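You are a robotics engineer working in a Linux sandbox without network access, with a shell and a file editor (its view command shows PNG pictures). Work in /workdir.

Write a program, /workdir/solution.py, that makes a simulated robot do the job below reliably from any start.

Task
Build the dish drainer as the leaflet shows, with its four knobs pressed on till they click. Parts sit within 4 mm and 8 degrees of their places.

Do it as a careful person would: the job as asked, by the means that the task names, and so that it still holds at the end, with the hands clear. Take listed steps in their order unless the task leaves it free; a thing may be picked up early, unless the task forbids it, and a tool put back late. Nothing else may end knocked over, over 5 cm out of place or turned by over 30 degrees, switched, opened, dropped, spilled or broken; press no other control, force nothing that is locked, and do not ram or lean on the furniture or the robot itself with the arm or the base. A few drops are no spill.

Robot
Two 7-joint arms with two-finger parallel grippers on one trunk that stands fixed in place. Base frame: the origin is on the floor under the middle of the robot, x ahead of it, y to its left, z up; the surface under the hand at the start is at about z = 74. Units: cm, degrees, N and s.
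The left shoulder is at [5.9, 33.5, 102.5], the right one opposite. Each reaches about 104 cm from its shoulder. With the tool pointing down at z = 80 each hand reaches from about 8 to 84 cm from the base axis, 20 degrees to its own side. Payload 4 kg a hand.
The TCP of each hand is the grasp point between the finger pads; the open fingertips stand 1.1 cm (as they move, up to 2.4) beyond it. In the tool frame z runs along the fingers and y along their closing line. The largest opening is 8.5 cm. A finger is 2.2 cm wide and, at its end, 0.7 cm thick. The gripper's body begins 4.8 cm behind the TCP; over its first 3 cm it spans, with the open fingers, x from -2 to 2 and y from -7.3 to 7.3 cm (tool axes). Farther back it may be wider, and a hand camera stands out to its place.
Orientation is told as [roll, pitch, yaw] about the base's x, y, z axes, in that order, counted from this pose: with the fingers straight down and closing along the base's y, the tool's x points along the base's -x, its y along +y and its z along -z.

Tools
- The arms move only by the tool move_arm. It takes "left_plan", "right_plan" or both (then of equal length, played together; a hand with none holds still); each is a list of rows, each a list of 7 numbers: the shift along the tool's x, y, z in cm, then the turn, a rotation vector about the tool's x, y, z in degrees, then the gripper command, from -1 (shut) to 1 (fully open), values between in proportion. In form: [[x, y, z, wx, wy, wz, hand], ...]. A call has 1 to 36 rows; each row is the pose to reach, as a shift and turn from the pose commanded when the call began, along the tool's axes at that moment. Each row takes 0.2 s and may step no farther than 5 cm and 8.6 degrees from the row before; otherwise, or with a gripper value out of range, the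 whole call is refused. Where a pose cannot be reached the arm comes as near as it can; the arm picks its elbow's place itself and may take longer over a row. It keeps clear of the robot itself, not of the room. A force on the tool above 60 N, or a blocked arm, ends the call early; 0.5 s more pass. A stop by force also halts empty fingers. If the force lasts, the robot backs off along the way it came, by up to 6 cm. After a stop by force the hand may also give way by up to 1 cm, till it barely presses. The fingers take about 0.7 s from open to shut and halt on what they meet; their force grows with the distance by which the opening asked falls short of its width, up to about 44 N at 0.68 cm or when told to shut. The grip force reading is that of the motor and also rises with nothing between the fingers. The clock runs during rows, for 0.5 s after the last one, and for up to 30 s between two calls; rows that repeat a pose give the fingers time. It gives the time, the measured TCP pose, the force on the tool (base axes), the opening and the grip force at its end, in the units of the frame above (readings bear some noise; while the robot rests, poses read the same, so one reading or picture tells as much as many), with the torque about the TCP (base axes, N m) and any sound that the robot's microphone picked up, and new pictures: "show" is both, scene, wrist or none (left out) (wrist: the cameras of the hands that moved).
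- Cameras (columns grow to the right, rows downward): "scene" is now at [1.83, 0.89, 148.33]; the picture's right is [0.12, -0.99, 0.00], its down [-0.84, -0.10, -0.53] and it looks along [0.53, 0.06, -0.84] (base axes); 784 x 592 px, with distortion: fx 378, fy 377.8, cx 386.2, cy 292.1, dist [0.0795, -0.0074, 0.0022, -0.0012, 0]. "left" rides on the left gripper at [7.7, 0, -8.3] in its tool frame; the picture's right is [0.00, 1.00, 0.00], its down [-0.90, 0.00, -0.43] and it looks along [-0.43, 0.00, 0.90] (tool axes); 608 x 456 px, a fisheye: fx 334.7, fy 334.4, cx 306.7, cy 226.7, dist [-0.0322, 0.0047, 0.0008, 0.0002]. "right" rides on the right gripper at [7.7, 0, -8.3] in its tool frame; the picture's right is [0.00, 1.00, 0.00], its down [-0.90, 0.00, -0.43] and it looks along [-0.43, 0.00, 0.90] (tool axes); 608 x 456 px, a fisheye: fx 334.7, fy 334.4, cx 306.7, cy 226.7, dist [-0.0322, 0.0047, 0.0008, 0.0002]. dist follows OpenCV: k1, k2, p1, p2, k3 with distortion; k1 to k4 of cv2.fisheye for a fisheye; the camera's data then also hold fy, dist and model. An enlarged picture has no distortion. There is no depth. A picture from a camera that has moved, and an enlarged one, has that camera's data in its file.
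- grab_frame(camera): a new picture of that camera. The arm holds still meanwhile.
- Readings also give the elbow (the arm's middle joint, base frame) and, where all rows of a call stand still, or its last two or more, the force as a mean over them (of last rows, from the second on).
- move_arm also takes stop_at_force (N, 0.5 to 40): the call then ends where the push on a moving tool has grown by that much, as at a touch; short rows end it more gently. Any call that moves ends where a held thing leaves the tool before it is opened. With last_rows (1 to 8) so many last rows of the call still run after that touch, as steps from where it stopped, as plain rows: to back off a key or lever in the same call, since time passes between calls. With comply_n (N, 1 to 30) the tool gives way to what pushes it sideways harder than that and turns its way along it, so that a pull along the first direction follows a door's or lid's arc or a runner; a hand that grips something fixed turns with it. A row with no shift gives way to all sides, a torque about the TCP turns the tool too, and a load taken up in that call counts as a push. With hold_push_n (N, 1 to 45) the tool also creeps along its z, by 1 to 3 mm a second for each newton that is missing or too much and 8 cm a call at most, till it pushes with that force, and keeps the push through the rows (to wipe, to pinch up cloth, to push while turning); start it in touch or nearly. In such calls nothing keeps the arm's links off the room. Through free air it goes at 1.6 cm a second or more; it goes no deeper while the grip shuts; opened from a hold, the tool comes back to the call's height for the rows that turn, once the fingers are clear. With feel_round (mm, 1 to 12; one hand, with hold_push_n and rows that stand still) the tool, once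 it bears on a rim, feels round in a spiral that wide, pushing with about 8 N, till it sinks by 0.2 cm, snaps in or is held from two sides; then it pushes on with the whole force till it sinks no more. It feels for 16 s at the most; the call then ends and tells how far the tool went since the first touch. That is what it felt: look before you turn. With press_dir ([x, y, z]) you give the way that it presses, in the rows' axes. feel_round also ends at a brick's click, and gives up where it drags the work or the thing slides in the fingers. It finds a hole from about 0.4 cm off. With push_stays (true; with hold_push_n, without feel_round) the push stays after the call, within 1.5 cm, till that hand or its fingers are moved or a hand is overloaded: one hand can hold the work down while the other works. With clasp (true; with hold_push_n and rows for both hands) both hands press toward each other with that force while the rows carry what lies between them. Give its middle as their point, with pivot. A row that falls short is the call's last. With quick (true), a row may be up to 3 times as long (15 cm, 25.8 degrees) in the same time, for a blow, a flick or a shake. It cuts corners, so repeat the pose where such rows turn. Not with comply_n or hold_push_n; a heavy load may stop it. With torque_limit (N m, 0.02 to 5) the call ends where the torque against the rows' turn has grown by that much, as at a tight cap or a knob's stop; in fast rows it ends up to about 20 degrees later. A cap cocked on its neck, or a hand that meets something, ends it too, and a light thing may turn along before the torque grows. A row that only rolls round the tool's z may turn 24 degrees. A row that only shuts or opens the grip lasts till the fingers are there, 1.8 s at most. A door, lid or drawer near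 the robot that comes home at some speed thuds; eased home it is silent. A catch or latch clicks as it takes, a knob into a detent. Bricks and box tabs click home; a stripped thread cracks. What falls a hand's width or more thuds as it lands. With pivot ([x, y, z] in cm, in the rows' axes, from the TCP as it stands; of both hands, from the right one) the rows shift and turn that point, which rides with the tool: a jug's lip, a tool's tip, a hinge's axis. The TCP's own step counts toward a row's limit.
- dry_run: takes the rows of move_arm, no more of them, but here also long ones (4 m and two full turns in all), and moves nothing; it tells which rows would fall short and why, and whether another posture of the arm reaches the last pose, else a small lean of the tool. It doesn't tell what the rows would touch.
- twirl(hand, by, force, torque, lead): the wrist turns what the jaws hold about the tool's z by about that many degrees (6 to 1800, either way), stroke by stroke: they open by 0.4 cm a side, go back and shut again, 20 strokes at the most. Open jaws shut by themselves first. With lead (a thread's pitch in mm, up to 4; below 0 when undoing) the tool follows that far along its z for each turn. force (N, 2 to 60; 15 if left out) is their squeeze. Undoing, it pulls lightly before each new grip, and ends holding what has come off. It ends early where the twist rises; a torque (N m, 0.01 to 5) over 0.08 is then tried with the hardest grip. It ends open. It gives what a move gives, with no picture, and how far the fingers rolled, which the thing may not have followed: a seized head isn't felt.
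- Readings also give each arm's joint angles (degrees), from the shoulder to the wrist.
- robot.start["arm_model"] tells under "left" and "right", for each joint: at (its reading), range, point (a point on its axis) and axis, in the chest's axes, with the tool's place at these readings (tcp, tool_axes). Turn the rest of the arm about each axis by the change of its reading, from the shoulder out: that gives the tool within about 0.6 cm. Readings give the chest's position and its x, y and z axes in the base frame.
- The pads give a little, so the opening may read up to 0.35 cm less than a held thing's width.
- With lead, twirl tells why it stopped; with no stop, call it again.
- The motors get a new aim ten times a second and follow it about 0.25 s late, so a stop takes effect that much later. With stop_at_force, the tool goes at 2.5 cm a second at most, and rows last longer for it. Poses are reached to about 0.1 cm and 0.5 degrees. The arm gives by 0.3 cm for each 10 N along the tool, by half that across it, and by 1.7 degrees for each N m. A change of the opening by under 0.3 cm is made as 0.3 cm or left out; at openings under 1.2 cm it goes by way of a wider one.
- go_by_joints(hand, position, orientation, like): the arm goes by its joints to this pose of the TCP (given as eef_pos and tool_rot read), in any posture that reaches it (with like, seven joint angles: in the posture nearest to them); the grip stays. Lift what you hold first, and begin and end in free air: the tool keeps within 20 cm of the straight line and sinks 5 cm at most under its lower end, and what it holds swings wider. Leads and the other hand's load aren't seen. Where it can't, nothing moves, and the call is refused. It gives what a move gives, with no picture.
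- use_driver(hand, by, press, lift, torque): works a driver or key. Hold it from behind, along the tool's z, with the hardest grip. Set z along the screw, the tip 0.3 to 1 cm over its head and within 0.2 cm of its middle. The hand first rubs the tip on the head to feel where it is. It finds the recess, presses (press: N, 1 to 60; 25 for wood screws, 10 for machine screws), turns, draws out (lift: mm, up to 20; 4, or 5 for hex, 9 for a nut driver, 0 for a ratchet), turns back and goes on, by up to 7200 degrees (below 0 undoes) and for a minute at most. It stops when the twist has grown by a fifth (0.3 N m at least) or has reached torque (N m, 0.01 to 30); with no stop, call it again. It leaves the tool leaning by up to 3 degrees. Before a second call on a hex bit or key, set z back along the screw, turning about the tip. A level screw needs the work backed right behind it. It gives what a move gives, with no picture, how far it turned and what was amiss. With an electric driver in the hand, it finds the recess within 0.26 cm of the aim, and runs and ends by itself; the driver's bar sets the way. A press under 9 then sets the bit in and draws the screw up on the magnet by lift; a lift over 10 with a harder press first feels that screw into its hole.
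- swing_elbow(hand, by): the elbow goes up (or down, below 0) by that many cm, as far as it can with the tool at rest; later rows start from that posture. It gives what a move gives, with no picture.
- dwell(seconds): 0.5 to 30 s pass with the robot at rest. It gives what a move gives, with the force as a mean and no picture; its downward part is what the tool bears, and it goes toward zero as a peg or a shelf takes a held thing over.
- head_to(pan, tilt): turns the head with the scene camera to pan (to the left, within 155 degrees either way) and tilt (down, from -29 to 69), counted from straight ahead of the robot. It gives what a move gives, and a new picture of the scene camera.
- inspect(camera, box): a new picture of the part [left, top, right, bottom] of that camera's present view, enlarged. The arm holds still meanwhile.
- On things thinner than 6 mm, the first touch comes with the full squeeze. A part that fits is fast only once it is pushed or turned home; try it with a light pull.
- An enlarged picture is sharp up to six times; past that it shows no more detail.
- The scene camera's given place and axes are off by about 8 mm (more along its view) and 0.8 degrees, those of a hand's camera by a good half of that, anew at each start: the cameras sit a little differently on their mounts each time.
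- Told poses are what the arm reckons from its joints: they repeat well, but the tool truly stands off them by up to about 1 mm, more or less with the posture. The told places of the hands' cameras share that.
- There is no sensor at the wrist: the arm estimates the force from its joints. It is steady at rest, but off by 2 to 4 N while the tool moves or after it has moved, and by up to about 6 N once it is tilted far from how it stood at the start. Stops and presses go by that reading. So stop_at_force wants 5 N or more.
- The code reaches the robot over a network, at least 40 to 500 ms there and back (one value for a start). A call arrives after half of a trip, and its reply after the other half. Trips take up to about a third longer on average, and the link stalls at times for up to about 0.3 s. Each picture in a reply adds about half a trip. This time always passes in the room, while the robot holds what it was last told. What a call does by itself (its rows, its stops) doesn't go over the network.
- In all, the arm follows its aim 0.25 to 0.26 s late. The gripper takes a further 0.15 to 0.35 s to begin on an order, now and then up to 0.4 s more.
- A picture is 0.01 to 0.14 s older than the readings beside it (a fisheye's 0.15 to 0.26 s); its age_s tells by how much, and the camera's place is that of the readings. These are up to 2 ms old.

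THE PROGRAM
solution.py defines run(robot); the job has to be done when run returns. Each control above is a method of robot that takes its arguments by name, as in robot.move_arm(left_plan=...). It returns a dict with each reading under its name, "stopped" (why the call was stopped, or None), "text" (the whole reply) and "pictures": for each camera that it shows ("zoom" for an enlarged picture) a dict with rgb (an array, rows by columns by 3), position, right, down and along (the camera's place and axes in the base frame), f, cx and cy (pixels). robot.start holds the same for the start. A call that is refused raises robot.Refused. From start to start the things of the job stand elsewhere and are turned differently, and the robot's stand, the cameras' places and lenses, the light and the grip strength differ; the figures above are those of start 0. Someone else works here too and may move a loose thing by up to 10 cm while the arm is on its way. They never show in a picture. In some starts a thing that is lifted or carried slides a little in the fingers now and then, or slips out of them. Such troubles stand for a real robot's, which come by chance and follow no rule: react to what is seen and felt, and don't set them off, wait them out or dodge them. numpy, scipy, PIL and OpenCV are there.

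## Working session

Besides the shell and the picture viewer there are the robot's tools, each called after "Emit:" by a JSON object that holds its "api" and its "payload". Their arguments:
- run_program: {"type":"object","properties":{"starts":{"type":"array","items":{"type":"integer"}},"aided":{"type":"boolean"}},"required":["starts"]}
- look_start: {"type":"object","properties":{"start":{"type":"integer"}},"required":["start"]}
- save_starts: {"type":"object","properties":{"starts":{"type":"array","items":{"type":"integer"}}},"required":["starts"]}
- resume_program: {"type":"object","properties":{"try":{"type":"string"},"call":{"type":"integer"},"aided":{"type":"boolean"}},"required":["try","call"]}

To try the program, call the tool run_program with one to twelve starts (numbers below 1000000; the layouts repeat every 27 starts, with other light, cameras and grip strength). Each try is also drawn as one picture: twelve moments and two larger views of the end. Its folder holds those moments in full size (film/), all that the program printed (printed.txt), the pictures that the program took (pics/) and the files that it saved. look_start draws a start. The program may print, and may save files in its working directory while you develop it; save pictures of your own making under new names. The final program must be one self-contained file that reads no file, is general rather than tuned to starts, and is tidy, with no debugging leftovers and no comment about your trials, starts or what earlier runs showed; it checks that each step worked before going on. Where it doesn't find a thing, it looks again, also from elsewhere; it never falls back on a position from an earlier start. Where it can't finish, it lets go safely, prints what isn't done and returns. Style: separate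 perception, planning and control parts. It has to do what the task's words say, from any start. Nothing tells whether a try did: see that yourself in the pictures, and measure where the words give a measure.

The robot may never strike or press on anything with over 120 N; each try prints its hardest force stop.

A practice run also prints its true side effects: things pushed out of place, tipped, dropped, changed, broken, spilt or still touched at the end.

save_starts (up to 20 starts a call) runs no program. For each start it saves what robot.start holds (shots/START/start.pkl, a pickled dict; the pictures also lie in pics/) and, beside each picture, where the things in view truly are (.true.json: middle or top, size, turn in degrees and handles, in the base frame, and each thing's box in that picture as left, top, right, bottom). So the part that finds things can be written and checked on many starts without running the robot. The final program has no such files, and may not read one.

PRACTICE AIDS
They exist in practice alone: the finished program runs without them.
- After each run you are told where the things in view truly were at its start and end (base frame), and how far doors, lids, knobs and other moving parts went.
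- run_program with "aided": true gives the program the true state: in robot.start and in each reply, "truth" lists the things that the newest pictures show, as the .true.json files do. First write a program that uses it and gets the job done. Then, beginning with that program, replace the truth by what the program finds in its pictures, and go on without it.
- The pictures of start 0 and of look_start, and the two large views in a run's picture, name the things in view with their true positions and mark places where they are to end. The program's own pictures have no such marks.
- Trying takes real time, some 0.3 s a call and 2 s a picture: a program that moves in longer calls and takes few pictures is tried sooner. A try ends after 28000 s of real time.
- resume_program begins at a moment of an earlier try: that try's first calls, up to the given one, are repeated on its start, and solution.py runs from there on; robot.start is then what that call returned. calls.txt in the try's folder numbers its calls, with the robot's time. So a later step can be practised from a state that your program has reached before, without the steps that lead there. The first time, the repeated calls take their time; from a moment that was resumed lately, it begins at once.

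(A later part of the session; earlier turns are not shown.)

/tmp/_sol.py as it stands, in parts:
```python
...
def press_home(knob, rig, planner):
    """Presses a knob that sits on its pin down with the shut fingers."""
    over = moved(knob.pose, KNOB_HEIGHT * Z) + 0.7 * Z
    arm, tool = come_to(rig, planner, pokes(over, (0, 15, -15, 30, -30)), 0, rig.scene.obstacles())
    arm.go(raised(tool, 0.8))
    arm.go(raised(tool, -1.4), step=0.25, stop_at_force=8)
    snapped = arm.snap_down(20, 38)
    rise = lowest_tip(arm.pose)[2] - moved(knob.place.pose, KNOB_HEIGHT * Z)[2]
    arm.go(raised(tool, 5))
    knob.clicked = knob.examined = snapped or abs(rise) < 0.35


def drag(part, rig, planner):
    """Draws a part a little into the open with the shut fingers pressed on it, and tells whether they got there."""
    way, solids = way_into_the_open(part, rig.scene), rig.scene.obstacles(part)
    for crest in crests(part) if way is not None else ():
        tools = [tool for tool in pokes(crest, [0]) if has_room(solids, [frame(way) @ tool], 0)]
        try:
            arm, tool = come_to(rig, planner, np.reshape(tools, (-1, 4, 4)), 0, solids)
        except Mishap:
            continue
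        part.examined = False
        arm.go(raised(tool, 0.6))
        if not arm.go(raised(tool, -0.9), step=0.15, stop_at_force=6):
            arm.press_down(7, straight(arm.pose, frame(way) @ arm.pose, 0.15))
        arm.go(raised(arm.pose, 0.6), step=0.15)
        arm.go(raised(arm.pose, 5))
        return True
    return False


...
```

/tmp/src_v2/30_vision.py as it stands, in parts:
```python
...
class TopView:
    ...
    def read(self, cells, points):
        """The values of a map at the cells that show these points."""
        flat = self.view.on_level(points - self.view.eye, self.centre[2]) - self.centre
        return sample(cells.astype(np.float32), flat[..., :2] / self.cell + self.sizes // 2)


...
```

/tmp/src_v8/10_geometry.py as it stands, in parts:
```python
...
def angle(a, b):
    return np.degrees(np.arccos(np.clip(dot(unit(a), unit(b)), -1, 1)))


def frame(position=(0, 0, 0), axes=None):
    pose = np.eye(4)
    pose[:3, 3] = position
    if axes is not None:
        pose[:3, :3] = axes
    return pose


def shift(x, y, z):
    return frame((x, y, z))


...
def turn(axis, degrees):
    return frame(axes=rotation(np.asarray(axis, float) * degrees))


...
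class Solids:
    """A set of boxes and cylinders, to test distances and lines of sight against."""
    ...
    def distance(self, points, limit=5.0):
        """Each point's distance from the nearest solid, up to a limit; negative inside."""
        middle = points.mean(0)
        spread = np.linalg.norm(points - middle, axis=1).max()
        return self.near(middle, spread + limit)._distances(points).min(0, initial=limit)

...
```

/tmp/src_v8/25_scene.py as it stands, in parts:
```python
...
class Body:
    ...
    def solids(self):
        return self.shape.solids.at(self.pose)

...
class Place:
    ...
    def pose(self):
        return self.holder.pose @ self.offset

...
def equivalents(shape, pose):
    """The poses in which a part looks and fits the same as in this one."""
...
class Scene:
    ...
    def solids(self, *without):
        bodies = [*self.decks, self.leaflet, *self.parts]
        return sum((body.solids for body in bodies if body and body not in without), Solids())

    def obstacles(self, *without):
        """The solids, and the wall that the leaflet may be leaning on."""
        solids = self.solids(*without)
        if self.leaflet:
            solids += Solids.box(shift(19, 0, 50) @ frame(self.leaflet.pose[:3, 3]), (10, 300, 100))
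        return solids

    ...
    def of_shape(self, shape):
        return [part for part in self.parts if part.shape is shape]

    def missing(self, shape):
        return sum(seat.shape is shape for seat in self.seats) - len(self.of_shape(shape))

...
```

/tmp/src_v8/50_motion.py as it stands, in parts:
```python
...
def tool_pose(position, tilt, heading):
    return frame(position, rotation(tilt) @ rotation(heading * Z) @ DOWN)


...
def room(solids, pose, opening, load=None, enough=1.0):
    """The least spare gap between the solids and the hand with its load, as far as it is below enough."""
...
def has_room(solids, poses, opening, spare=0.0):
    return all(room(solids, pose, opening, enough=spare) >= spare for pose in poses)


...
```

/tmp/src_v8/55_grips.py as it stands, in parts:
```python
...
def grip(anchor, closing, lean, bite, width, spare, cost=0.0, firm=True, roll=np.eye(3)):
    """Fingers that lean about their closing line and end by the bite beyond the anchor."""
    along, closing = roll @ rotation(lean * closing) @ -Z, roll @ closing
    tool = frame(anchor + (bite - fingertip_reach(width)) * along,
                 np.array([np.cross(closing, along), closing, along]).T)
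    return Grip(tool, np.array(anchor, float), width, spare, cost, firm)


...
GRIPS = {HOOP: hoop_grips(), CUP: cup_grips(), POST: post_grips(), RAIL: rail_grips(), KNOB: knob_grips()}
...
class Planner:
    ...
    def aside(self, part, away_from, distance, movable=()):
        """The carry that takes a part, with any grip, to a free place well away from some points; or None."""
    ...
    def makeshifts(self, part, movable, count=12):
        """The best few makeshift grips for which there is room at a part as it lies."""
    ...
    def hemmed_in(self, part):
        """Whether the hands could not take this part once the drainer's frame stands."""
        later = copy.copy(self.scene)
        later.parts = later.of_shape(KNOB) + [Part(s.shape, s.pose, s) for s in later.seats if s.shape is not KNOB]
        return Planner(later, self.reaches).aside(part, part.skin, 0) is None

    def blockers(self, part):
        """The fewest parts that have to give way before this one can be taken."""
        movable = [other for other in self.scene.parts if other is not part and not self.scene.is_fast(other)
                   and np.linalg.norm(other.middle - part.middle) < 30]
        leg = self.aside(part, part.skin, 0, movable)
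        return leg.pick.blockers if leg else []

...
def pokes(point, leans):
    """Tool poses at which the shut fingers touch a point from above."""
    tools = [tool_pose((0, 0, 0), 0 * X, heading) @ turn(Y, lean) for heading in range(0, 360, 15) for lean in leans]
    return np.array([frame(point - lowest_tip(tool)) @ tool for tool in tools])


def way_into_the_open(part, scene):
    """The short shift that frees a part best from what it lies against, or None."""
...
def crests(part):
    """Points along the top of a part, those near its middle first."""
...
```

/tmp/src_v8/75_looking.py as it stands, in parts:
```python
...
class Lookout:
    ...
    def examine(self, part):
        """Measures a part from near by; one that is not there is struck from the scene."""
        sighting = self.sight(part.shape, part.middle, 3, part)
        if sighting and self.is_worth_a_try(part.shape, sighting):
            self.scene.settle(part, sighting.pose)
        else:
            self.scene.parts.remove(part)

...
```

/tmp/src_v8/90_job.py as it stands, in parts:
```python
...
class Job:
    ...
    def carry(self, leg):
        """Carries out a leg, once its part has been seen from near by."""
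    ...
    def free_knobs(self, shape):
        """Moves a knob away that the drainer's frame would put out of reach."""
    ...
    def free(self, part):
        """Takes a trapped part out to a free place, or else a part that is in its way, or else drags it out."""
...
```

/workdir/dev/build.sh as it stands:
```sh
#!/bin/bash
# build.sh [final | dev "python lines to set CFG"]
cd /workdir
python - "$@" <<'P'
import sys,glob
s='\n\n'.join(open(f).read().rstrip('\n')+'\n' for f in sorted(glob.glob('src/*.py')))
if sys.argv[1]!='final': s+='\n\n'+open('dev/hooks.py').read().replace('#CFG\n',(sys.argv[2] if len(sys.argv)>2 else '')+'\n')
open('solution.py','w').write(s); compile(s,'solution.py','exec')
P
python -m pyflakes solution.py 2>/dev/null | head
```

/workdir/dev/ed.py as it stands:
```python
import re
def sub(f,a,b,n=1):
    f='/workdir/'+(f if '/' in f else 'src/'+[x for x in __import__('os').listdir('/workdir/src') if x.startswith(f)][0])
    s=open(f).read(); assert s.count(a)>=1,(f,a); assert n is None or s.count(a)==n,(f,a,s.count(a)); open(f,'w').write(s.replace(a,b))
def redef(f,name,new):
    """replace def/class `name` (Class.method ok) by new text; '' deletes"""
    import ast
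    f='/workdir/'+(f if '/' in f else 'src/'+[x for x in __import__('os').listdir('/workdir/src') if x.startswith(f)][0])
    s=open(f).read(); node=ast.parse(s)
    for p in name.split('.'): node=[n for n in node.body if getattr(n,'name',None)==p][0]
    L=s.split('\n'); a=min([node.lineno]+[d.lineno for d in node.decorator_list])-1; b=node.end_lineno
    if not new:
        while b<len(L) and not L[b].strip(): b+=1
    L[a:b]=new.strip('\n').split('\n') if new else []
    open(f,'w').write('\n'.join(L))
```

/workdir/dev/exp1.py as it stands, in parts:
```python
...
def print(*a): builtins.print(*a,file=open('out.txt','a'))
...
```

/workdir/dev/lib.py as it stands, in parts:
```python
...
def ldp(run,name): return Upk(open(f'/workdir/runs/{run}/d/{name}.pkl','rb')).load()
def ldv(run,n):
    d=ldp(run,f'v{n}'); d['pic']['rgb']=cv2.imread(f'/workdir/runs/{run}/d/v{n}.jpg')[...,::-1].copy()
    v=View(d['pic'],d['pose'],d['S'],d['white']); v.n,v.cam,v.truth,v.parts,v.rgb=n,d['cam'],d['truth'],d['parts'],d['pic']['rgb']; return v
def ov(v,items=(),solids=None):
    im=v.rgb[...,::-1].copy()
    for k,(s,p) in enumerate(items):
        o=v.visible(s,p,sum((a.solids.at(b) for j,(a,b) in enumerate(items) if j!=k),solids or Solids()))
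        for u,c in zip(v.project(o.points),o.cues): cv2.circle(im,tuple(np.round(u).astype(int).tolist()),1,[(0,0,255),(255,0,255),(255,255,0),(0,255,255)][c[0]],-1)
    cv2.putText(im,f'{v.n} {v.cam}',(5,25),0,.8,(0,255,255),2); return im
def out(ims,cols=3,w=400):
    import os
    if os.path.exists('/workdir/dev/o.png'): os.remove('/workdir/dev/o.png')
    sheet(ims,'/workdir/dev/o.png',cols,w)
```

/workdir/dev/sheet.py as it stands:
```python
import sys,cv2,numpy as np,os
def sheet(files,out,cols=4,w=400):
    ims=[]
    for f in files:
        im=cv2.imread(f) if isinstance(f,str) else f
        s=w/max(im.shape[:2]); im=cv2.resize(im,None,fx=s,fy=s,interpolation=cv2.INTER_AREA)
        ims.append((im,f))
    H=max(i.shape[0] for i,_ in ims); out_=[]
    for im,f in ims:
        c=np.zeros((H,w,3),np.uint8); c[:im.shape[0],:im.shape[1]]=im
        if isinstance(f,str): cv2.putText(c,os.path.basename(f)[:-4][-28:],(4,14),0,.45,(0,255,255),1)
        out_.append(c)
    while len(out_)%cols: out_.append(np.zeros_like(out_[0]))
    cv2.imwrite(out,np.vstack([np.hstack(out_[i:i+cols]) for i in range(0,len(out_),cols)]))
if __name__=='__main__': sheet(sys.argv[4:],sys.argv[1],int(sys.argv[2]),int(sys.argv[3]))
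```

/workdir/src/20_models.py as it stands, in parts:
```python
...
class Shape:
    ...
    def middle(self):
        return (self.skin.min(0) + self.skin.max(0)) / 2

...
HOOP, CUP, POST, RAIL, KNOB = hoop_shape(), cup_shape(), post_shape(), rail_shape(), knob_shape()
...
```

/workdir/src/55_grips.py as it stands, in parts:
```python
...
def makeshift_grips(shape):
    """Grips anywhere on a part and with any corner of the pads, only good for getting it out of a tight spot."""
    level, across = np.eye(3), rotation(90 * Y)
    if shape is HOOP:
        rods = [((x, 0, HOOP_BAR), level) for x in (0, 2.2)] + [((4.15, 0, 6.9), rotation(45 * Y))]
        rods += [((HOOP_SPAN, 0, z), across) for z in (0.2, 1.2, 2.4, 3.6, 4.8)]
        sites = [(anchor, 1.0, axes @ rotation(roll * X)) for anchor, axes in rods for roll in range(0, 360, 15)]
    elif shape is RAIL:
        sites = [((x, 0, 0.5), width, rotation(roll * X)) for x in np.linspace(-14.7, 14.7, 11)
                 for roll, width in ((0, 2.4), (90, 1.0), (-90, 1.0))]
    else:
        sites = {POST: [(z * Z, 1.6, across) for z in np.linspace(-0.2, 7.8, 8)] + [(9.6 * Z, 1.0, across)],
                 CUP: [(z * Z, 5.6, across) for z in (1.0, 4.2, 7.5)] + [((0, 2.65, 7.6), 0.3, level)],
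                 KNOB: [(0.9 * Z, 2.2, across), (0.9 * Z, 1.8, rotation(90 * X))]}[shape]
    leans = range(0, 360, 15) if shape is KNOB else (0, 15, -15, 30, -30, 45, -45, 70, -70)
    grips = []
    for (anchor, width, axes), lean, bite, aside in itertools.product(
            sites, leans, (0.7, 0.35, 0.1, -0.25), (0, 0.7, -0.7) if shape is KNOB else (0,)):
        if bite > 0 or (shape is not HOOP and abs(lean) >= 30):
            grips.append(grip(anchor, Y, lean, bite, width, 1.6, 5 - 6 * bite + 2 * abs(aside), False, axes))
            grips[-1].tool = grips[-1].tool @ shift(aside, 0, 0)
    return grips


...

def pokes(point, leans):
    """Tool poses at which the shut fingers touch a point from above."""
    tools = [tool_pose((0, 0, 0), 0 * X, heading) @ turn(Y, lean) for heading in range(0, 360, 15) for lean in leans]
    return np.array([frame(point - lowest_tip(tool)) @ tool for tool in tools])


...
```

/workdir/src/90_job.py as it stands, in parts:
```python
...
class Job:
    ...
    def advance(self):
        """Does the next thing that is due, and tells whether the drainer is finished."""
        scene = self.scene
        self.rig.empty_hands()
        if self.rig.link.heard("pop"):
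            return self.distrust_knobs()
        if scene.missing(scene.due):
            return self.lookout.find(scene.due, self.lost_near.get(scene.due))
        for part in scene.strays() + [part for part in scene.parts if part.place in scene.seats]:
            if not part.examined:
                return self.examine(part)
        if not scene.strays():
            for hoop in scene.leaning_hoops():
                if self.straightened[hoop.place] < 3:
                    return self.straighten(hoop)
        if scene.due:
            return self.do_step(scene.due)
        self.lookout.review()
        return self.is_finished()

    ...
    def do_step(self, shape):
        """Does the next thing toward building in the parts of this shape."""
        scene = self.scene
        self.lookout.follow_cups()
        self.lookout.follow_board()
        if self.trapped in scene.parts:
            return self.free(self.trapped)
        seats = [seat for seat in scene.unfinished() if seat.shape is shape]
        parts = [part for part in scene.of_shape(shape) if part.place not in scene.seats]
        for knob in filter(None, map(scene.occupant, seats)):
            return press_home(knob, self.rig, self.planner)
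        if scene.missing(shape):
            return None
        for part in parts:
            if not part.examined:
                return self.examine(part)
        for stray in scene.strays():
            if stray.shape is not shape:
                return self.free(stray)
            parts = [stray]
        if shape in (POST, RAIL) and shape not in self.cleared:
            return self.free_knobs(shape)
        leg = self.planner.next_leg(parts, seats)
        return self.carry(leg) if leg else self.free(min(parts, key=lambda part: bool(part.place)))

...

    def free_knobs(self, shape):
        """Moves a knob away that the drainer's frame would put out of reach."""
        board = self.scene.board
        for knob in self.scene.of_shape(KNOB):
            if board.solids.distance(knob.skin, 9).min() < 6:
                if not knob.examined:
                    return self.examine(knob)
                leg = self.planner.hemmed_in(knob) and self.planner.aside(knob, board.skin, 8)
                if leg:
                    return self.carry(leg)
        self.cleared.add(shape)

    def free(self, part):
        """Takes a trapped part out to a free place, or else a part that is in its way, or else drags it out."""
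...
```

Emit:
{"api": "run_program", "payload": {"starts": [164,165,166,169,174,181,182,186], "aided": true}}

```text
start 164: the program ran to its end; ended at 993 s after 781 calls; force stops 0; side effects: none; picture: runs/029_start164/film.png
truly, at the start (base frame, cm): drip board middle [48.0, 7.6, 75.9], turned -93.0 degrees; plate hoop middle [37.7, 48.2, 79.3], turned -88.0 degrees; plate hoop middle [37.9, 43.7, 79.3], turned -88.0 degrees; plate hoop middle [38.1, 39.2, 79.3], turned -88.0 degrees; plate hoop middle [38.3, 34.7, 79.3], turned -88.0 degrees; plate hoop middle [38.5, 30.2, 79.3], turned -88.0 degrees; cutlery cup middle [32.7, 57.5, 78.2], turned 124.0 degrees; cutlery cup middle [53.8, 29.2, 79.4], turned 36.0 degrees; corner post middle [34.4, -13.8, 80.2], turned -91.0 degrees; corner post middle [41.4, -13.8, 80.2], turned -91.0 degrees; corner post middle [48.4, -13.9, 80.2], turned -91.0 degrees; corner post middle [55.4, -14.0, 80.2], turned -91.0 degrees; side rail middle [44.8, -26.4, 76.5], turned -1.0 degrees; side rail middle [44.8, -32.2, 76.5], turned -1.0 degrees; post knob middle [28.0, 10.8, 74.9], turned -25.0 degrees; post knob middle [43.3, -40.7, 74.9], turned 172.0 degrees
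truly, at the end (base frame, cm): drip board middle [48.0, 7.6, 75.9], turned -93.0 degrees; plate hoop middle [48.6, 19.4, 79.7], turned -93.0 degrees; plate hoop middle [48.5, 16.2, 79.7], turned -93.0 degrees; plate hoop middle [48.3, 13.0, 79.7], turned -93.0 degrees; plate hoop middle [48.2, 9.8, 79.7], turned -92.0 degrees; plate hoop middle [48.0, 6.6, 79.7], turned -92.0 degrees; cutlery cup middle [44.0, -0.5, 79.8], turned 64.0 degrees; cutlery cup middle [51.3, -0.8, 79.8], turned 6.0 degrees; corner post middle [39.5, 21.8, 80.6], turned -75.0 degrees; corner post middle [56.6, -6.6, 80.6], turned -94.0 degrees; corner post middle [57.9, 21.0, 80.6], turned -63.0 degrees; corner post middle [38.2, -5.7, 80.6], turned -62.0 degrees; side rail middle [57.2, 7.2, 83.9], turned -93.0 degrees; side rail middle [38.9, 8.1, 83.9], turned 87.0 degrees; post knob middle [57.8, 21.0, 85.3], turned 46.0 degrees; post knob middle [38.2, -5.7, 85.3], turned -154.0 degrees
A hoop has slipped out of the fingers and has to be found again.
Trying again, because the cup is not where it was.
A cup has slipped out of the fingers and has to be found again.
A post has slipped out of the fingers and has to be found again.
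A rail has slipped out of the fingers and has to be found again.
The drainer is built, and its four knobs have clicked.
calls 781 secs 1324

start 165: the program ran to its end; ended at 942 s after 720 calls; force stops 0; side effects: none; picture: runs/029_start165/film.png
truly, at the start (base frame, cm): drip board middle [50.9, 4.2, 75.9], turned -96.0 degrees; plate hoop middle [43.5, 45.0, 79.3], turned -92.0 degrees; plate hoop middle [43.4, 40.5, 79.3], turned -92.0 degrees; plate hoop middle [43.2, 36.0, 79.3], turned -92.0 degrees; plate hoop middle [43.1, 31.5, 79.3], turned -92.0 degrees; plate hoop middle [42.9, 27.0, 79.3], turned -92.0 degrees; cutlery cup middle [56.2, 50.9, 78.2], turned -60.0 degrees; cutlery cup middle [53.8, 33.4, 79.4], turned 45.0 degrees; corner post middle [39.4, -18.5, 80.2], turned -90.0 degrees; corner post middle [46.4, -18.5, 80.2], turned -90.0 degrees; corner post middle [53.4, -18.5, 80.2], turned -90.0 degrees; corner post middle [60.4, -18.5, 80.2], turned -90.0 degrees; side rail middle [49.9, -31.0, 76.5], turned 0.0 degrees; side rail middle [49.9, -36.8, 76.5], turned 0.0 degrees; post knob middle [33.0, -11.9, 74.9], turned 44.0 degrees; post knob middle [68.2, -24.4, 74.9], turned -157.0 degrees
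truly, at the end (base frame, cm): drip board middle [50.9, 4.2, 75.9], turned -96.0 degrees; plate hoop middle [52.0, 16.0, 79.7], turned -95.0 degrees; plate hoop middle [51.8, 12.7, 79.7], turned -95.0 degrees; plate hoop middle [51.4, 9.5, 79.7], turned -96.0 degrees; plate hoop middle [51.1, 6.4, 79.7], turned -95.0 degrees; plate hoop middle [50.8, 3.2, 79.7], turned -95.0 degrees; cutlery cup middle [46.5, -3.8, 79.8], turned -123.0 degrees; cutlery cup middle [53.6, -4.4, 79.8], turned 7.0 degrees; corner post middle [58.7, -10.4, 80.6], turned -101.0 degrees; corner post middle [61.4, 17.0, 80.6], turned -65.0 degrees; corner post middle [43.2, 18.8, 80.6], turned -51.0 degrees; corner post middle [40.4, -8.6, 80.6], turned -65.0 degrees; side rail middle [60.0, 3.4, 83.9], turned 84.0 degrees; side rail middle [41.8, 5.2, 83.9], turned 85.0 degrees; post knob middle [61.4, 17.0, 85.3], turned 126.0 degrees; post knob middle [40.4, -8.5, 85.3], turned -113.0 degrees
A post has slipped out of the fingers and has to be found again.
A knob has slipped out of the fingers and has to be found again.
The drainer is built, and its four knobs have clicked.
calls 720 secs 1153

start 166: the program ran to its end; ended at 1123 s after 740 calls; force stops 0; side effects: none; picture: runs/029_start166/film.png
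truly, at the start (base frame, cm): drip board middle [49.8, -1.9, 75.9], turned -95.0 degrees; plate hoop middle [41.0, 39.9, 79.3], turned -96.0 degrees; plate hoop middle [40.6, 35.4, 79.3], turned -96.0 degrees; plate hoop middle [40.1, 31.0, 79.3], turned -96.0 degrees; plate hoop middle [39.6, 26.5, 79.3], turned -96.0 degrees; plate hoop middle [39.1, 22.0, 79.3], turned -96.0 degrees; cutlery cup middle [40.1, 46.7, 78.2], turned -19.0 degrees; cutlery cup middle [57.9, 37.9, 79.4], turned -49.0 degrees; corner post middle [39.4, -23.5, 80.2], turned -90.0 degrees; corner post middle [46.4, -23.5, 80.2], turned -90.0 degrees; corner post middle [53.4, -23.5, 80.2], turned -90.0 degrees; corner post middle [60.4, -23.5, 80.2], turned -90.0 degrees; side rail middle [49.9, -36.0, 76.5], turned 0.0 degrees; side rail middle [49.9, -41.8, 76.5], turned 0.0 degrees; post knob middle [32.6, -2.6, 74.9], turned -168.0 degrees; post knob middle [34.0, -25.2, 76.1], turned 36.0 degrees
truly, at the end (base frame, cm): drip board middle [49.8, -1.9, 75.9], turned -95.0 degrees; plate hoop middle [50.7, 9.8, 79.7], turned -94.0 degrees; plate hoop middle [50.5, 6.6, 79.7], turned -94.0 degrees; plate hoop middle [50.3, 3.4, 79.7], turned -95.0 degrees; plate hoop middle [50.0, 0.2, 79.7], turned -95.0 degrees; plate hoop middle [49.7, -2.9, 79.7], turned -94.0 degrees; cutlery cup middle [45.5, -9.9, 79.8], turned -60.0 degrees; cutlery cup middle [52.8, -10.4, 79.8], turned -82.0 degrees; corner post middle [60.0, 11.1, 80.6], turned -38.0 degrees; corner post middle [41.7, 12.6, 80.6], turned -49.0 degrees; corner post middle [39.6, -14.9, 80.6], turned -65.0 degrees; corner post middle [57.9, -16.4, 80.6], turned -94.0 degrees; side rail middle [59.0, -2.6, 83.9], turned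 86.0 degrees; side rail middle [40.7, -1.2, 83.9], turned 86.0 degrees; post knob middle [60.0, 11.1, 85.3], turned -79.0 degrees; post knob middle [41.7, 12.6, 85.3], turned 60.0 degrees
A hoop has slipped out of the fingers and has to be found again.
A post has slipped out of the fingers and has to be found again.
A rail has slipped out of the fingers and has to be found again.
A knob has slipped out of the fingers and has to be found again.
The drainer is built, and its four knobs have clicked.
calls 740 secs 1484

start 169: the program ran to its end; ended at 833 s after 657 calls; force stops 0; side effects: none; picture: runs/029_start169/film.png
truly, at the start (base frame, cm): drip board middle [50.9, 9.6, 75.9], turned -93.0 degrees; plate hoop middle [42.6, 50.9, 79.3], turned -91.0 degrees; plate hoop middle [42.4, 46.4, 79.3], turned -91.0 degrees; plate hoop middle [42.3, 41.9, 79.3], turned -91.0 degrees; plate hoop middle [42.2, 37.4, 79.3], turned -91.0 degrees; plate hoop middle [42.1, 32.9, 79.3], turned -91.0 degrees; cutlery cup middle [60.4, 53.3, 79.4], turned 180.0 degrees; cutlery cup middle [53.6, 33.9, 79.4], turned -63.0 degrees; corner post middle [39.4, -13.5, 80.2], turned -90.0 degrees; corner post middle [46.4, -13.5, 80.2], turned -90.0 degrees; corner post middle [53.4, -13.5, 80.2], turned -90.0 degrees; corner post middle [60.4, -13.5, 80.2], turned -90.0 degrees; side rail middle [49.9, -26.0, 76.5], turned 0.0 degrees; side rail middle [49.9, -31.8, 76.5], turned 0.0 degrees; post knob middle [43.5, -37.2, 74.9], turned -88.0 degrees; post knob middle [35.6, 10.2, 74.9], turned -92.0 degrees
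truly, at the end (base frame, cm): drip board middle [50.9, 9.6, 75.9], turned -93.0 degrees; plate hoop middle [51.6, 21.3, 79.7], turned -94.0 degrees; plate hoop middle [51.5, 18.2, 79.7], turned -94.0 degrees; plate hoop middle [51.2, 14.9, 79.7], turned -93.0 degrees; plate hoop middle [51.1, 11.8, 79.7], turned -93.0 degrees; plate hoop middle [50.8, 8.6, 79.7], turned -93.0 degrees; cutlery cup middle [46.8, 1.5, 79.8], turned 131.0 degrees; cutlery cup middle [54.0, 1.1, 79.8], turned -92.0 degrees; corner post middle [40.9, -3.7, 80.6], turned -94.0 degrees; corner post middle [42.5, 23.9, 80.6], turned -59.0 degrees; corner post middle [60.9, 22.8, 80.6], turned -52.0 degrees; corner post middle [59.3, -4.7, 80.6], turned -79.0 degrees; side rail middle [60.1, 9.1, 83.9], turned 86.0 degrees; side rail middle [41.7, 10.1, 83.9], turned 87.0 degrees; post knob middle [59.3, -4.7, 85.3], turned -115.0 degrees; post knob middle [40.9, -3.7, 85.3], turned -17.0 degrees
A hoop has slipped out of the fingers and has to be found again.
A post has slipped out of the fingers and has to be found again.
The drainer is built, and its four knobs have clicked.
calls 657 secs 1025

start 174: the program ran to its end; ended at 2433 s after 1366 calls; force stops 0; side effects: none; picture: runs/029_start174/film.png
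truly, at the start (base frame, cm): drip board middle [53.3, 8.5, 75.9], turned -84.0 degrees; plate hoop middle [42.6, 49.2, 79.3], turned -90.0 degrees; plate hoop middle [42.6, 44.7, 79.3], turned -90.0 degrees; plate hoop middle [42.6, 40.2, 79.3], turned -90.0 degrees; plate hoop middle [42.6, 35.7, 79.3], turned -90.0 degrees; plate hoop middle [42.6, 31.2, 79.3], turned -90.0 degrees; cutlery cup middle [37.7, 56.5, 78.2], turned -175.0 degrees; cutlery cup middle [55.0, 32.4, 79.4], turned 77.0 degrees; corner post middle [39.4, -13.5, 80.2], turned -90.0 degrees; corner post middle [46.4, -13.5, 80.2], turned -90.0 degrees; corner post middle [53.4, -13.5, 80.2], turned -90.0 degrees; corner post middle [60.4, -13.5, 80.2], turned -90.0 degrees; side rail middle [49.9, -26.0, 76.5], turned 0.0 degrees; side rail middle [49.9, -31.8, 76.5], turned 0.0 degrees; post knob middle [36.9, 13.1, 74.9], turned 167.0 degrees; post knob middle [46.1, -38.7, 74.9], turned -61.0 degrees
truly, at the end (base frame, cm): drip board middle [53.3, 8.5, 75.9], turned -84.0 degrees; plate hoop middle [52.4, 17.1, 79.7], turned -84.0 degrees; plate hoop middle [52.8, 13.9, 79.7], turned -84.0 degrees; plate hoop middle [52.1, 20.2, 79.7], turned 96.0 degrees; plate hoop middle [53.1, 10.7, 79.7], turned -84.0 degrees; plate hoop middle [53.4, 7.5, 79.7], turned -84.0 degrees; cutlery cup middle [50.7, -0.1, 79.8], turned 138.0 degrees; cutlery cup middle [57.8, 0.7, 79.8], turned 63.0 degrees; corner post middle [42.7, 21.3, 80.6], turned -69.0 degrees; corner post middle [61.0, 23.1, 80.6], turned -55.0 degrees; corner post middle [45.5, -6.1, 80.6], turned -155.0 degrees; corner post middle [63.8, -4.3, 80.6], turned -86.0 degrees; side rail middle [62.3, 9.4, 83.9], turned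 -84.0 degrees; side rail middle [44.1, 7.6, 83.9], turned 96.0 degrees; post knob middle [61.0, 23.1, 85.3], turned -35.0 degrees; post knob middle [45.5, -6.1, 85.3], turned -37.0 degrees
A hoop has slipped out of the fingers and has to be found again.
Trying again, because the hoop is not where it was.
Trying again, because the hoop could not be taken.
A hoop has slipped out of the fingers and has to be found again.
Trying again, because there is no free way for the hand.
Trying again, because there is no free way for the hand.
A post has slipped out of the fingers and has to be found again.
Trying again, because there is no free way for the hand.
Trying again, because there is no free way for the hand.
A rail has slipped out of the fingers and has to be found again.
A knob has slipped out of the fingers and has to be found again.
Trying again, because there is no free way for the hand.
Trying again, because there is no free way for the hand.
The drainer is built, and its four knobs have clicked.
calls 1366 secs 2726

start 181: the program ran to its end; ended at 1605 s after 1069 calls; force stops 0; side effects: none; picture: runs/029_start181/film.png
truly, at the start (base frame, cm): drip board middle [45.8, 4.1, 75.9], turned -97.0 degrees; plate hoop middle [39.1, 44.4, 79.3], turned -91.0 degrees; plate hoop middle [39.1, 39.9, 79.3], turned -91.0 degrees; plate hoop middle [39.0, 35.4, 79.3], turned -91.0 degrees; plate hoop middle [38.9, 30.9, 79.3], turned -91.0 degrees; plate hoop middle [38.8, 26.4, 79.3], turned -91.0 degrees; cutlery cup middle [55.8, 46.2, 79.4], turned -14.0 degrees; cutlery cup middle [37.4, 53.5, 78.2], turned 34.0 degrees; corner post middle [34.2, -18.8, 80.2], turned -90.0 degrees; corner post middle [41.2, -18.8, 80.2],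 turned -90.0 degrees; corner post middle [48.2, -18.9, 80.2], turned -90.0 degrees; corner post middle [55.2, -18.9, 80.2], turned -90.0 degrees; side rail middle [44.6, -31.4, 76.5], turned 0.0 degrees; side rail middle [44.6, -37.2, 76.5], turned 0.0 degrees; post knob middle [41.1, -25.4, 76.1], turned -19.0 degrees; post knob middle [28.2, -4.5, 74.9], turned 160.0 degrees
truly, at the end (base frame, cm): drip board middle [45.8, 4.1, 75.9], turned -97.0 degrees; plate hoop middle [47.2, 15.8, 79.7], turned -97.0 degrees; plate hoop middle [46.8, 12.6, 79.7], turned -97.0 degrees; plate hoop middle [46.0, 6.3, 79.7], turned -97.0 degrees; plate hoop middle [46.4, 9.5, 79.7], turned -97.0 degrees; plate hoop middle [45.6, 3.1, 79.7], turned -97.0 degrees; cutlery cup middle [48.4, -4.6, 79.8], turned -61.0 degrees; cutlery cup middle [41.2, -3.8, 79.8], turned -20.0 degrees; corner post middle [35.0, -8.5, 80.6], turned -83.0 degrees; corner post middle [38.3, 18.9, 80.6], turned -67.0 degrees; corner post middle [56.5, 16.7, 80.6], turned -66.0 degrees; corner post middle [53.3, -10.7, 80.6], turned -83.0 degrees; side rail middle [36.7, 5.2, 83.9], turned -97.0 degrees; side rail middle [54.9, 3.0, 83.9], turned 83.0 degrees; post knob middle [53.3, -10.7, 85.3], turned -19.0 degrees; post knob middle [35.0, -8.5, 85.3], turned 51.0 degrees
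A hoop has slipped out of the fingers and has to be found again.
Trying again, because the cup is not where it was.
A post has slipped out of the fingers and has to be found again.
A rail has slipped out of the fingers and has to be found again.
Trying again, because the rail is not where it was.
A knob has slipped out of the fingers and has to be found again.
The drainer is built, and its four knobs have clicked.
calls 1069 secs 2146

start 182: the program ran to its end; ended at 832 s after 708 calls; force stops 0; side effects: none; picture: runs/029_start182/film.png
truly, at the start (base frame, cm): drip board middle [52.5, 7.2, 75.9], turned -91.0 degrees; plate hoop middle [39.6, 50.2, 79.3], turned -87.0 degrees; plate hoop middle [39.8, 45.7, 79.3], turned -87.0 degrees; plate hoop middle [40.0, 41.2, 79.3], turned -87.0 degrees; plate hoop middle [40.2, 36.7, 79.3], turned -87.0 degrees; plate hoop middle [40.5, 32.2, 79.3], turned -87.0 degrees; cutlery cup middle [55.1, 30.7, 79.4], turned 106.0 degrees; cutlery cup middle [34.8, 24.1, 78.2], turned -4.0 degrees; corner post middle [39.4, -13.5, 80.2], turned -90.0 degrees; corner post middle [46.4, -13.5, 80.2], turned -90.0 degrees; corner post middle [53.4, -13.5, 80.2], turned -90.0 degrees; corner post middle [60.4, -13.5, 80.2], turned -90.0 degrees; side rail middle [49.9, -26.0, 76.5], turned 0.0 degrees; side rail middle [49.9, -31.8, 76.5], turned 0.0 degrees; post knob middle [30.9, -1.6, 74.9], turned -157.0 degrees; post knob middle [40.7, -18.2, 76.1], turned -109.0 degrees
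truly, at the end (base frame, cm): drip board middle [52.5, 7.2, 75.9], turned -91.0 degrees; plate hoop middle [52.6, 19.0, 79.7], turned -91.0 degrees; plate hoop middle [52.6, 15.8, 79.7], turned -90.0 degrees; plate hoop middle [52.5, 12.6, 79.7], turned -91.0 degrees; plate hoop middle [52.5, 9.4, 79.7], turned -90.0 degrees; plate hoop middle [52.4, 6.2, 79.7], turned -90.0 degrees; cutlery cup middle [48.8, -1.1, 79.8], turned 55.0 degrees; cutlery cup middle [55.9, -1.1, 79.8], turned -33.0 degrees; corner post middle [43.5, 21.1, 80.6], turned -92.0 degrees; corner post middle [61.4, -6.7, 80.6], turned -107.0 degrees; corner post middle [61.9, 20.9, 80.6], turned -75.0 degrees; corner post middle [43.0, -6.4, 80.6], turned -60.0 degrees; side rail middle [61.7, 7.1, 83.9], turned -90.0 degrees; side rail middle [43.2, 7.4, 83.9], turned 89.0 degrees; post knob middle [61.9, 20.9, 85.3], turned -107.0 degrees; post knob middle [43.5, 21.1, 85.3], turned -78.0 degrees
A cup has slipped out of the fingers and has to be found again.
A post has slipped out of the fingers and has to be found again.
A rail has slipped out of the fingers and has to be found again.
The drainer is built, and its four knobs have clicked.
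calls 708 secs 1047

start 186: the program ran to its end; ended at 1326 s after 933 calls; force stops 0; side effects: none; picture: runs/029_start186/film.png
truly, at the start (base frame, cm): drip board middle [54.8, 8.6, 75.9], turned -87.0 degrees; plate hoop middle [48.1, 51.7, 79.3], turned -93.0 degrees; plate hoop middle [47.9, 47.2, 79.3], turned -93.0 degrees; plate hoop middle [47.6, 42.7, 79.3], turned -93.0 degrees; plate hoop middle [47.4, 38.2, 79.3], turned -93.0 degrees; plate hoop middle [47.2, 33.7, 79.3], turned -93.0 degrees; cutlery cup middle [58.2, 51.8, 79.4], turned 85.0 degrees; cutlery cup middle [59.5, 31.9, 79.4], turned -156.0 degrees; corner post middle [44.4, -13.5, 80.2], turned -90.0 degrees; corner post middle [51.4, -13.5, 80.2], turned -90.0 degrees; corner post middle [58.4, -13.5, 80.2], turned -90.0 degrees; corner post middle [65.4, -13.5, 80.2], turned -90.0 degrees; side rail middle [54.9, -26.0, 76.5], turned 0.0 degrees; side rail middle [54.9, -31.8, 76.5], turned 0.0 degrees; post knob middle [74.3, -16.0, 74.9], turned -111.0 degrees; post knob middle [39.1, -17.4, 76.1], turned -70.0 degrees
truly, at the end (base frame, cm): drip board middle [54.8, 8.6, 75.9], turned -87.0 degrees; plate hoop middle [54.3, 17.2, 79.7], turned -87.0 degrees; plate hoop middle [54.4, 14.0, 79.7], turned -87.0 degrees; plate hoop middle [54.1, 20.3, 79.7], turned -87.0 degrees; plate hoop middle [54.7, 10.8, 79.7], turned -87.0 degrees; plate hoop middle [54.8, 7.6, 79.7], turned -87.0 degrees; cutlery cup middle [51.6, 0.1, 79.8], turned 35.0 degrees; cutlery cup middle [58.9, 0.5, 79.8], turned 168.0 degrees; corner post middle [44.9, 21.9, 80.6], turned -73.0 degrees; corner post middle [63.2, 22.8, 80.6], turned -56.0 degrees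; corner post middle [46.3, -5.6, 80.6], turned -73.0 degrees; corner post middle [64.6, -4.7, 80.6], turned -87.0 degrees; side rail middle [64.0, 9.0, 83.9], turned -87.0 degrees; side rail middle [45.5, 8.1, 83.9], turned 93.0 degrees; post knob middle [64.6, -4.8, 85.3], turned -77.0 degrees; post knob middle [48.6, -8.6, 75.1], turned -21.0 degrees
A hoop has slipped out of the fingers and has to be found again.
A cup has slipped out of the fingers and has to be found again.
A rail has slipped out of the fingers and has to be found again.
A rail has slipped out of the fingers and has to be found again.
Trying again, because there is no free way for the hand.
Trying again, because the rail is not where it was.
A knob has slipped out of the fingers and has to be found again.
Not done: 1 x knob. Stopped because no knob is left in sight that a hand can take.
calls 933 secs 1647
```

```bash
cd /workdir; grep -v -E "locate|confirm" runs/029_start186/out.txt | tail -26 | cut -c1-190; ls runs/029_start186/d/s*.pkl | sed 's/.*\/s//;s/.pkl//' | sort -n | tail -5 | xargs; grep -B6 "no free way" runs/029_start174/out.txt | grep -E "carry Leg|no free|review|sight " | cut -c1-200
```

```text
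 786  1338    take = width 2.16
 791  1348    measure_in_hand = knob [63.11 22.86 87.61] tilt 0.9 [err [14.51 31.46 12.51] t90] knob [ 0.05  0.04 -0.03 -0.   -0.88 -0.  ] sup 0.80 seen 1.1 | board [ 0.12 -0.01 -0.01  0.   
 794  1358       > move_arm {'hold_push_n': 12} [63.01, 23.08, 87.14] [-0.5, 1.5, 11.2] []
 795  1362       > move_arm {'hold_push_n': 30} [63.27, 22.93, 86.89] [-2.4, 1.1, 26.2] ['heard: snap']
 795  1362    insert = True off [0.12 0.04 0.17] click True
 805  1379   carry Leg(knob [ 57.05 -36.52  74.87] tilt 0.0 [err [-17.25 -20.52  -0.03] t0] right grip 0 tilt 0/0 -> [44.77 21.87 84.37] d1.2 cost 5.5)
 817  1400    take = width 2.2
 822  1412    measure_in_hand = knob [44.67 21.87 87.5 ] tilt 0.5 [err [-3.93 30.47 12.4 ] t90] knob [-0.02 -0.   -0.02  0.03  0.25  0.  ] sup 0.78 seen 1.2 | board [-0.02 -0.09 -0.    0.   
 825  1421       > move_arm {'hold_push_n': 12} [44.9, 21.94, 87.27] [0.0, 1.2, 10.4] []
 826  1424       > move_arm {'hold_push_n': 30} [44.97, 22.04, 86.73] [-1.3, 0.2, 22.8] ['heard: snap']
 826  1424    insert = True off [ 0.   -0.01  0.1 ] click True
 836  1442   carry Leg(knob [ 74.26 -15.99  74.87] tilt 0.0 [err [-0.04  0.01 -0.03] t0] right grip 0 tilt 0/0 -> [64.56 -4.75 84.37] d1.2 cost 5.0)
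 846  1459    take = width 2.16
 851  1467    measure_in_hand = knob [64.54 -4.7  87.63] tilt 0.2 [err [-0.06 -0.    0.03] t0] knob [-0.02 -0.01  0.    0.01  0.1   0.  ] sup 0.86 seen 0.8 | board [ 0.04 -0.04 -0.01  0.    
 854  1477       > move_arm {'hold_push_n': 12} [64.79, -4.73, 87.18] [0.7, 0.4, 11.6] []
 855  1480       > move_arm {'hold_push_n': 30} [64.92, -4.63, 86.79] [-2.6, 2.6, 24.3] ['heard: snap']
 855  1480    insert = True off [0.12 0.07 0.1 ] click True
 865  1504   free knob [48.51 -8.59 75.06] tilt 90.0 [err [-0.09  0.01 -0.04] t90]
 865  1522    drag knob [48.51 -8.59 75.06] tilt 90.0 [err [-0.09  0.01 -0.04] t90]
 865  1522    drag = False
 865  1522    dismiss knob [48.51 -8.59 75.06] tilt 90.0 [err [-0.09  0.01 -0.04] t90]
 865  1522   find knob [48.32 -1.97 85.25]
 866  1533    sight knob [48.25 -8.5  75.47] 4.42126704035519
 874  1565    sight knob [48.32 -1.97 85.25] 4.42126704035519
 931  1645   find !! Stuck no knob is left in sight that a hand can take
 933  1647  END
770 799 830 859 865
 497   929    sight hoop [55.08 46.53 75.72]
 505   953    sight = S([52.43 43.77 75.66] up [-0.  1. -0.] sup 0.73 ev 201 seen 3.0)
 508   965   carry Leg(hoop [55.14 46.75 75.66] tilt 90.0 [err [-0.06  0.05 -0.04] t90] left grip 85 tilt 30/60 -> [52.03 20.31 75.57] d1.4 cost 10.9)
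 508   967   carry !! Mishap there is no free way for the hand
 511   978   carry Leg(hoop [55.14 46.75 75.66] tilt 90.0 [err [-0.06  0.05 -0.04] t90] left grip 90 tilt 30/60 -> [42.39 35.68 75.17] d1.2 cost 15.3)
 511   979   carry !! Mishap there is no free way for the hand
 822  1584   carry !! Mishap there is no free way for the hand
 863  1639   carry !! Mishap there is no free way for the hand
1126  2253   carry !! Mishap there is no free way for the hand
1163  2346   carry !! Mishap there is no free way for the hand
```

```bash
cd /workdir; cat > /tmp/t186.py <<'P'
exec(open('/workdir/dev/lib.py').read())
for s in ('s770','s859'):
    J=ldp('029_start186',s); sc=J.scene; pl=J.planner
    k=min(sc.of_shape(KNOB),key=lambda p:np.linalg.norm(p.middle-(48.5,-8.6,75)))
    print(s,k.middle,k.pose[:3,2],[(p.clicked) for p in sc.of_shape(KNOB)],'gaps',[round(b.solids.distance(k.skin).min(),2) for b in sc.decks],'shunned',[(a,t[:3,3].round(),c) for a,t,c in pl.shunned])
    t=time.time(); leg=pl.aside(k,k.skin,3); print('aside',leg and leg.cost,time.time()-t)
    print('blockers',[(x.shape.name,x.middle.round(1)) for x in pl.blockers(k)],time.time()-t)
    print('makeshifts',len(pl.makeshifts(k,())),'way',way_into_the_open(k,sc),'crests',crests(k))
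    for name,S in (('decks',sum((b.solids for b in sc.decks),Solids())),('all',sc.obstacles(k))):
        poses=equivalents(KNOB,k.pose); res=[]
        for i,g in enumerate(GRIPS[KNOB]):
            for sp,p in enumerate(poses):
                tool=p@g.tool
                if angle(tool[:3,2],-Z)<64:
                    res.append((round(float(room(S,tool,g.width+.5)),2),i,round(float(angle(tool[:3,2],-Z)))))
        print(name,sorted(res)[::-1][:8])
P
OMP_NUM_THREADS=1 python /tmp/t186.py; python - <<'P'
exec(open('/workdir/dev/lib.py').read())
import os
ns=sorted(int(f[1:-4]) for f in os.listdir('/workdir/runs/029_start186/d') if f.endswith('.jpg') and 866<int(f[1:-4])<875)
out([ov(ldv('029_start186',n)) for n in ns[:3]],3,420)
P
```

```text
s770 [48.514 -8.589 75.058] [ 0.348  0.938 -0.   ] [False, False, False, False] gaps [np.float64(0.0), np.float64(0.11), np.float64(5.0), np.float64(0.26)] shunned [('right', array([ 58., -25.,  79.]), 6), ('right', array([ 43., -25.,  78.]), 2)]
aside None 6.029172897338867
blockers [] 12.620830535888672
makeshifts 0 way [ 1.177 -0.234  0.   ] crests [array([48.488, -8.66 , 76.178]), array([48.534, -8.677, 76.176]), array([48.442, -8.643, 76.159])]
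decks [(0.05, 37, 0), (0.05, 33, 0), (-0.11, 37, 15), (-0.11, 33, 15), (-0.21, 37, 30), (-0.21, 33, 30), (-0.28, 36, 0), (-0.28, 32, 0)]
all [(-0.11, 37, 15), (-0.11, 33, 15), (-0.21, 37, 30), (-0.21, 33, 30), (-0.29, 36, 15), (-0.29, 32, 15), (-0.36, 17, 47), (-0.45, 37, 0)]
s859 [48.514 -8.589 75.058] [ 0.348  0.938 -0.   ] [True, True, True, False] gaps [np.float64(0.0), np.float64(0.11), np.float64(5.0), np.float64(0.26)] shunned [('right', array([ 58., -25.,  79.]), 6), ('right', array([ 43., -25.,  78.]), 2)]
aside None 5.832891225814819
blockers [] 12.754051923751831
makeshifts 0 way [ 1.177 -0.234  0.   ] crests [array([48.488, -8.66 , 76.178]), array([48.534, -8.677, 76.176]), array([48.442, -8.643, 76.159])]
decks [(0.05, 37, 0), (0.05, 33, 0), (-0.11, 37, 15), (-0.11, 33, 15), (-0.21, 37, 30), (-0.21, 33, 30), (-0.28, 36, 0), (-0.28, 32, 0)]
all [(-0.11, 37, 15), (-0.11, 33, 15), (-0.21, 37, 30), (-0.21, 33, 30), (-0.29, 36, 15), (-0.29, 32, 15), (-0.36, 17, 47), (-0.45, 37, 0)]
```

View /workdir/dev/o.png

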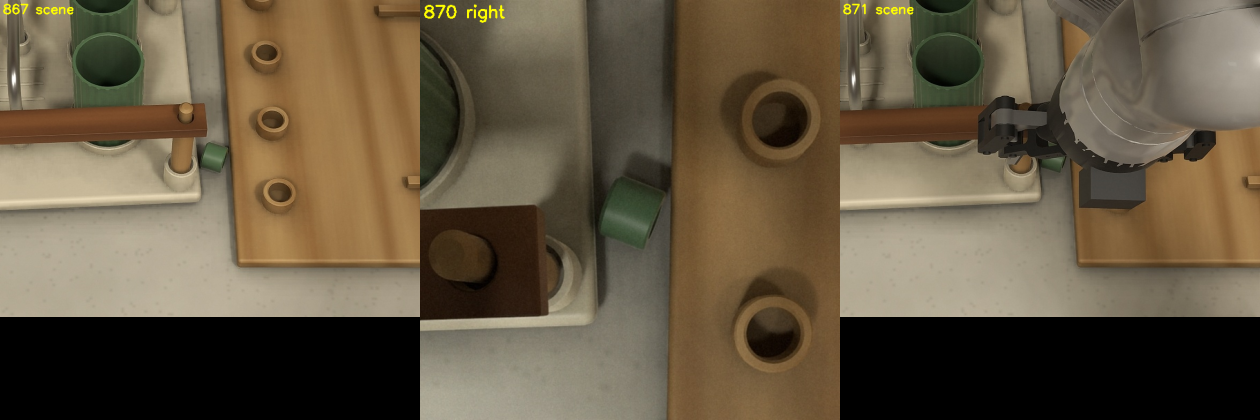

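```bash
cd /workdir; cat > /tmp/e4.py <<'P'
exec(open('/workdir/dev/ed.py').read())
sub('55',"""    grips = []
    for (anchor, width, axes), lean, bite, aside in itertools.product(
            sites, leans, (0.7, 0.35, 0.1, -0.25), (0, 0.7, -0.7) if shape is KNOB else (0,)):
        if bite > 0 or (shape is not HOOP and abs(lean) >= 30):
            grips.append(grip(anchor, Y, lean, bite, width, 1.6, 5 - 6 * bite + 2 * abs(aside), False, axes))
            grips[-1].tool = grips[-1].tool @ shift(aside, 0, 0)
    return grips
""","""    slants = [(0, 0)] + [(0.7, 0), (-0.7, 0), (0, 10), (0, -10), (0, 20), (0, -20)] * (shape is KNOB)
    grips = []
    for (anchor, width, axes), lean, bite, (aside, askew) in itertools.product(
            sites, leans, (0.7, 0.35, 0.1, -0.25), slants):
        if bite > 0 or (shape is not HOOP and abs(lean) >= 30):
            cost = 5 - 6 * bite + 2 * abs(aside) + abs(askew) / 5
            grips.append(grip(anchor, Y, lean, bite, width, 1.6 + abs(askew) / 20, cost, False, axes))
            grips[-1].tool = grips[-1].tool @ shift(aside, 0, 0) @ turn(Z, askew)
    return grips
""")
sub('55',"def pokes(point, leans):","def pokes(point):")
sub('55',"""    tools = [tool_pose((0, 0, 0), 0 * X, heading) @ turn(Y, lean) for heading in range(0, 360, 15) for lean in leans]
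""","""    tools = [tool_pose((0, 0, 0), 0 * X, heading) @ turn(Y, lean)
             for heading in range(0, 360, 15) for lean in (0, 15, -15, 30, -30)]
""")
sub('80',"pokes(over, (0, 15, -15, 30, -30))","pokes(over)")
sub('80',"pokes(crest, [0])","pokes(crest)")
sub('90',"""        if scene.missing(scene.due):
            return self""","""        if scene.missing(scene.due):
            self.cleared.discard(scene.due)
            return self""")
sub('90',"if shape in (POST, RAIL) and shape not in self.cleared:","if shape in (POST, RAIL, KNOB) and shape not in self.cleared:")
redef('90','Job.free_knobs','''    def free_knobs(self, shape):
        """Moves a knob away that the drainer's frame puts out of reach, before the frame is built or made fast."""
        board = self.scene.board
        for knob in self.scene.of_shape(KNOB):
            if not knob.place and board.solids.distance(knob.skin, 9).min() < 6:
                if not knob.examined:
                    return self.examine(knob)
                if self.planner.hemmed_in(knob):
                    leg = self.planner.aside(knob, board.skin, 8)
                    if leg or shape is KNOB:
                        return self.carry(leg) if leg else self.free(knob)
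        self.cleared.add(shape)
''')
P
python /tmp/e4.py; cat > /tmp/t186.py <<'P'
exec(open('/workdir/dev/lib.py').read())
J=ldp('029_start186','s770'); sc=J.scene; pl=J.planner
k=min(sc.of_shape(KNOB),key=lambda p:np.linalg.norm(p.middle-(48.5,-8.6,75)))
t=time.time(); leg=pl.aside(k,k.skin,3); print('aside',leg and (leg.cost,leg.grip.cost,leg.grip.spare,leg.pick.opening,angle((leg.pick.pose@leg.grip.tool)[:3,2],-Z)),time.time()-t)
print('blockers',[(x.shape.name,x.middle.round(1)) for x in pl.blockers(k)],time.time()-t)
way=way_into_the_open(k,sc); S=sc.obstacles(k)
print([sum(has_room(S,[tool,frame(way)@tool],0) for tool in pokes(c)) for c in crests(k)])
import resource; print(resource.getrusage(0).ru_maxrss/1e3,'MB')
P
OMP_NUM_THREADS=1 python /tmp/t186.py
```

```text
aside (np.float64(15.204424414410697), 10.5, 2.6, 4.800000000000001, np.float64(14.99999999999997)) 8.146362543106079
blockers [] 18.208911657333374
[26, 28, 24]
137.672 MB
```

```bash
cd /workdir; dev/build.sh dev "CFG.update(state=('029_start186',770))"
```

```text
(no output)
```

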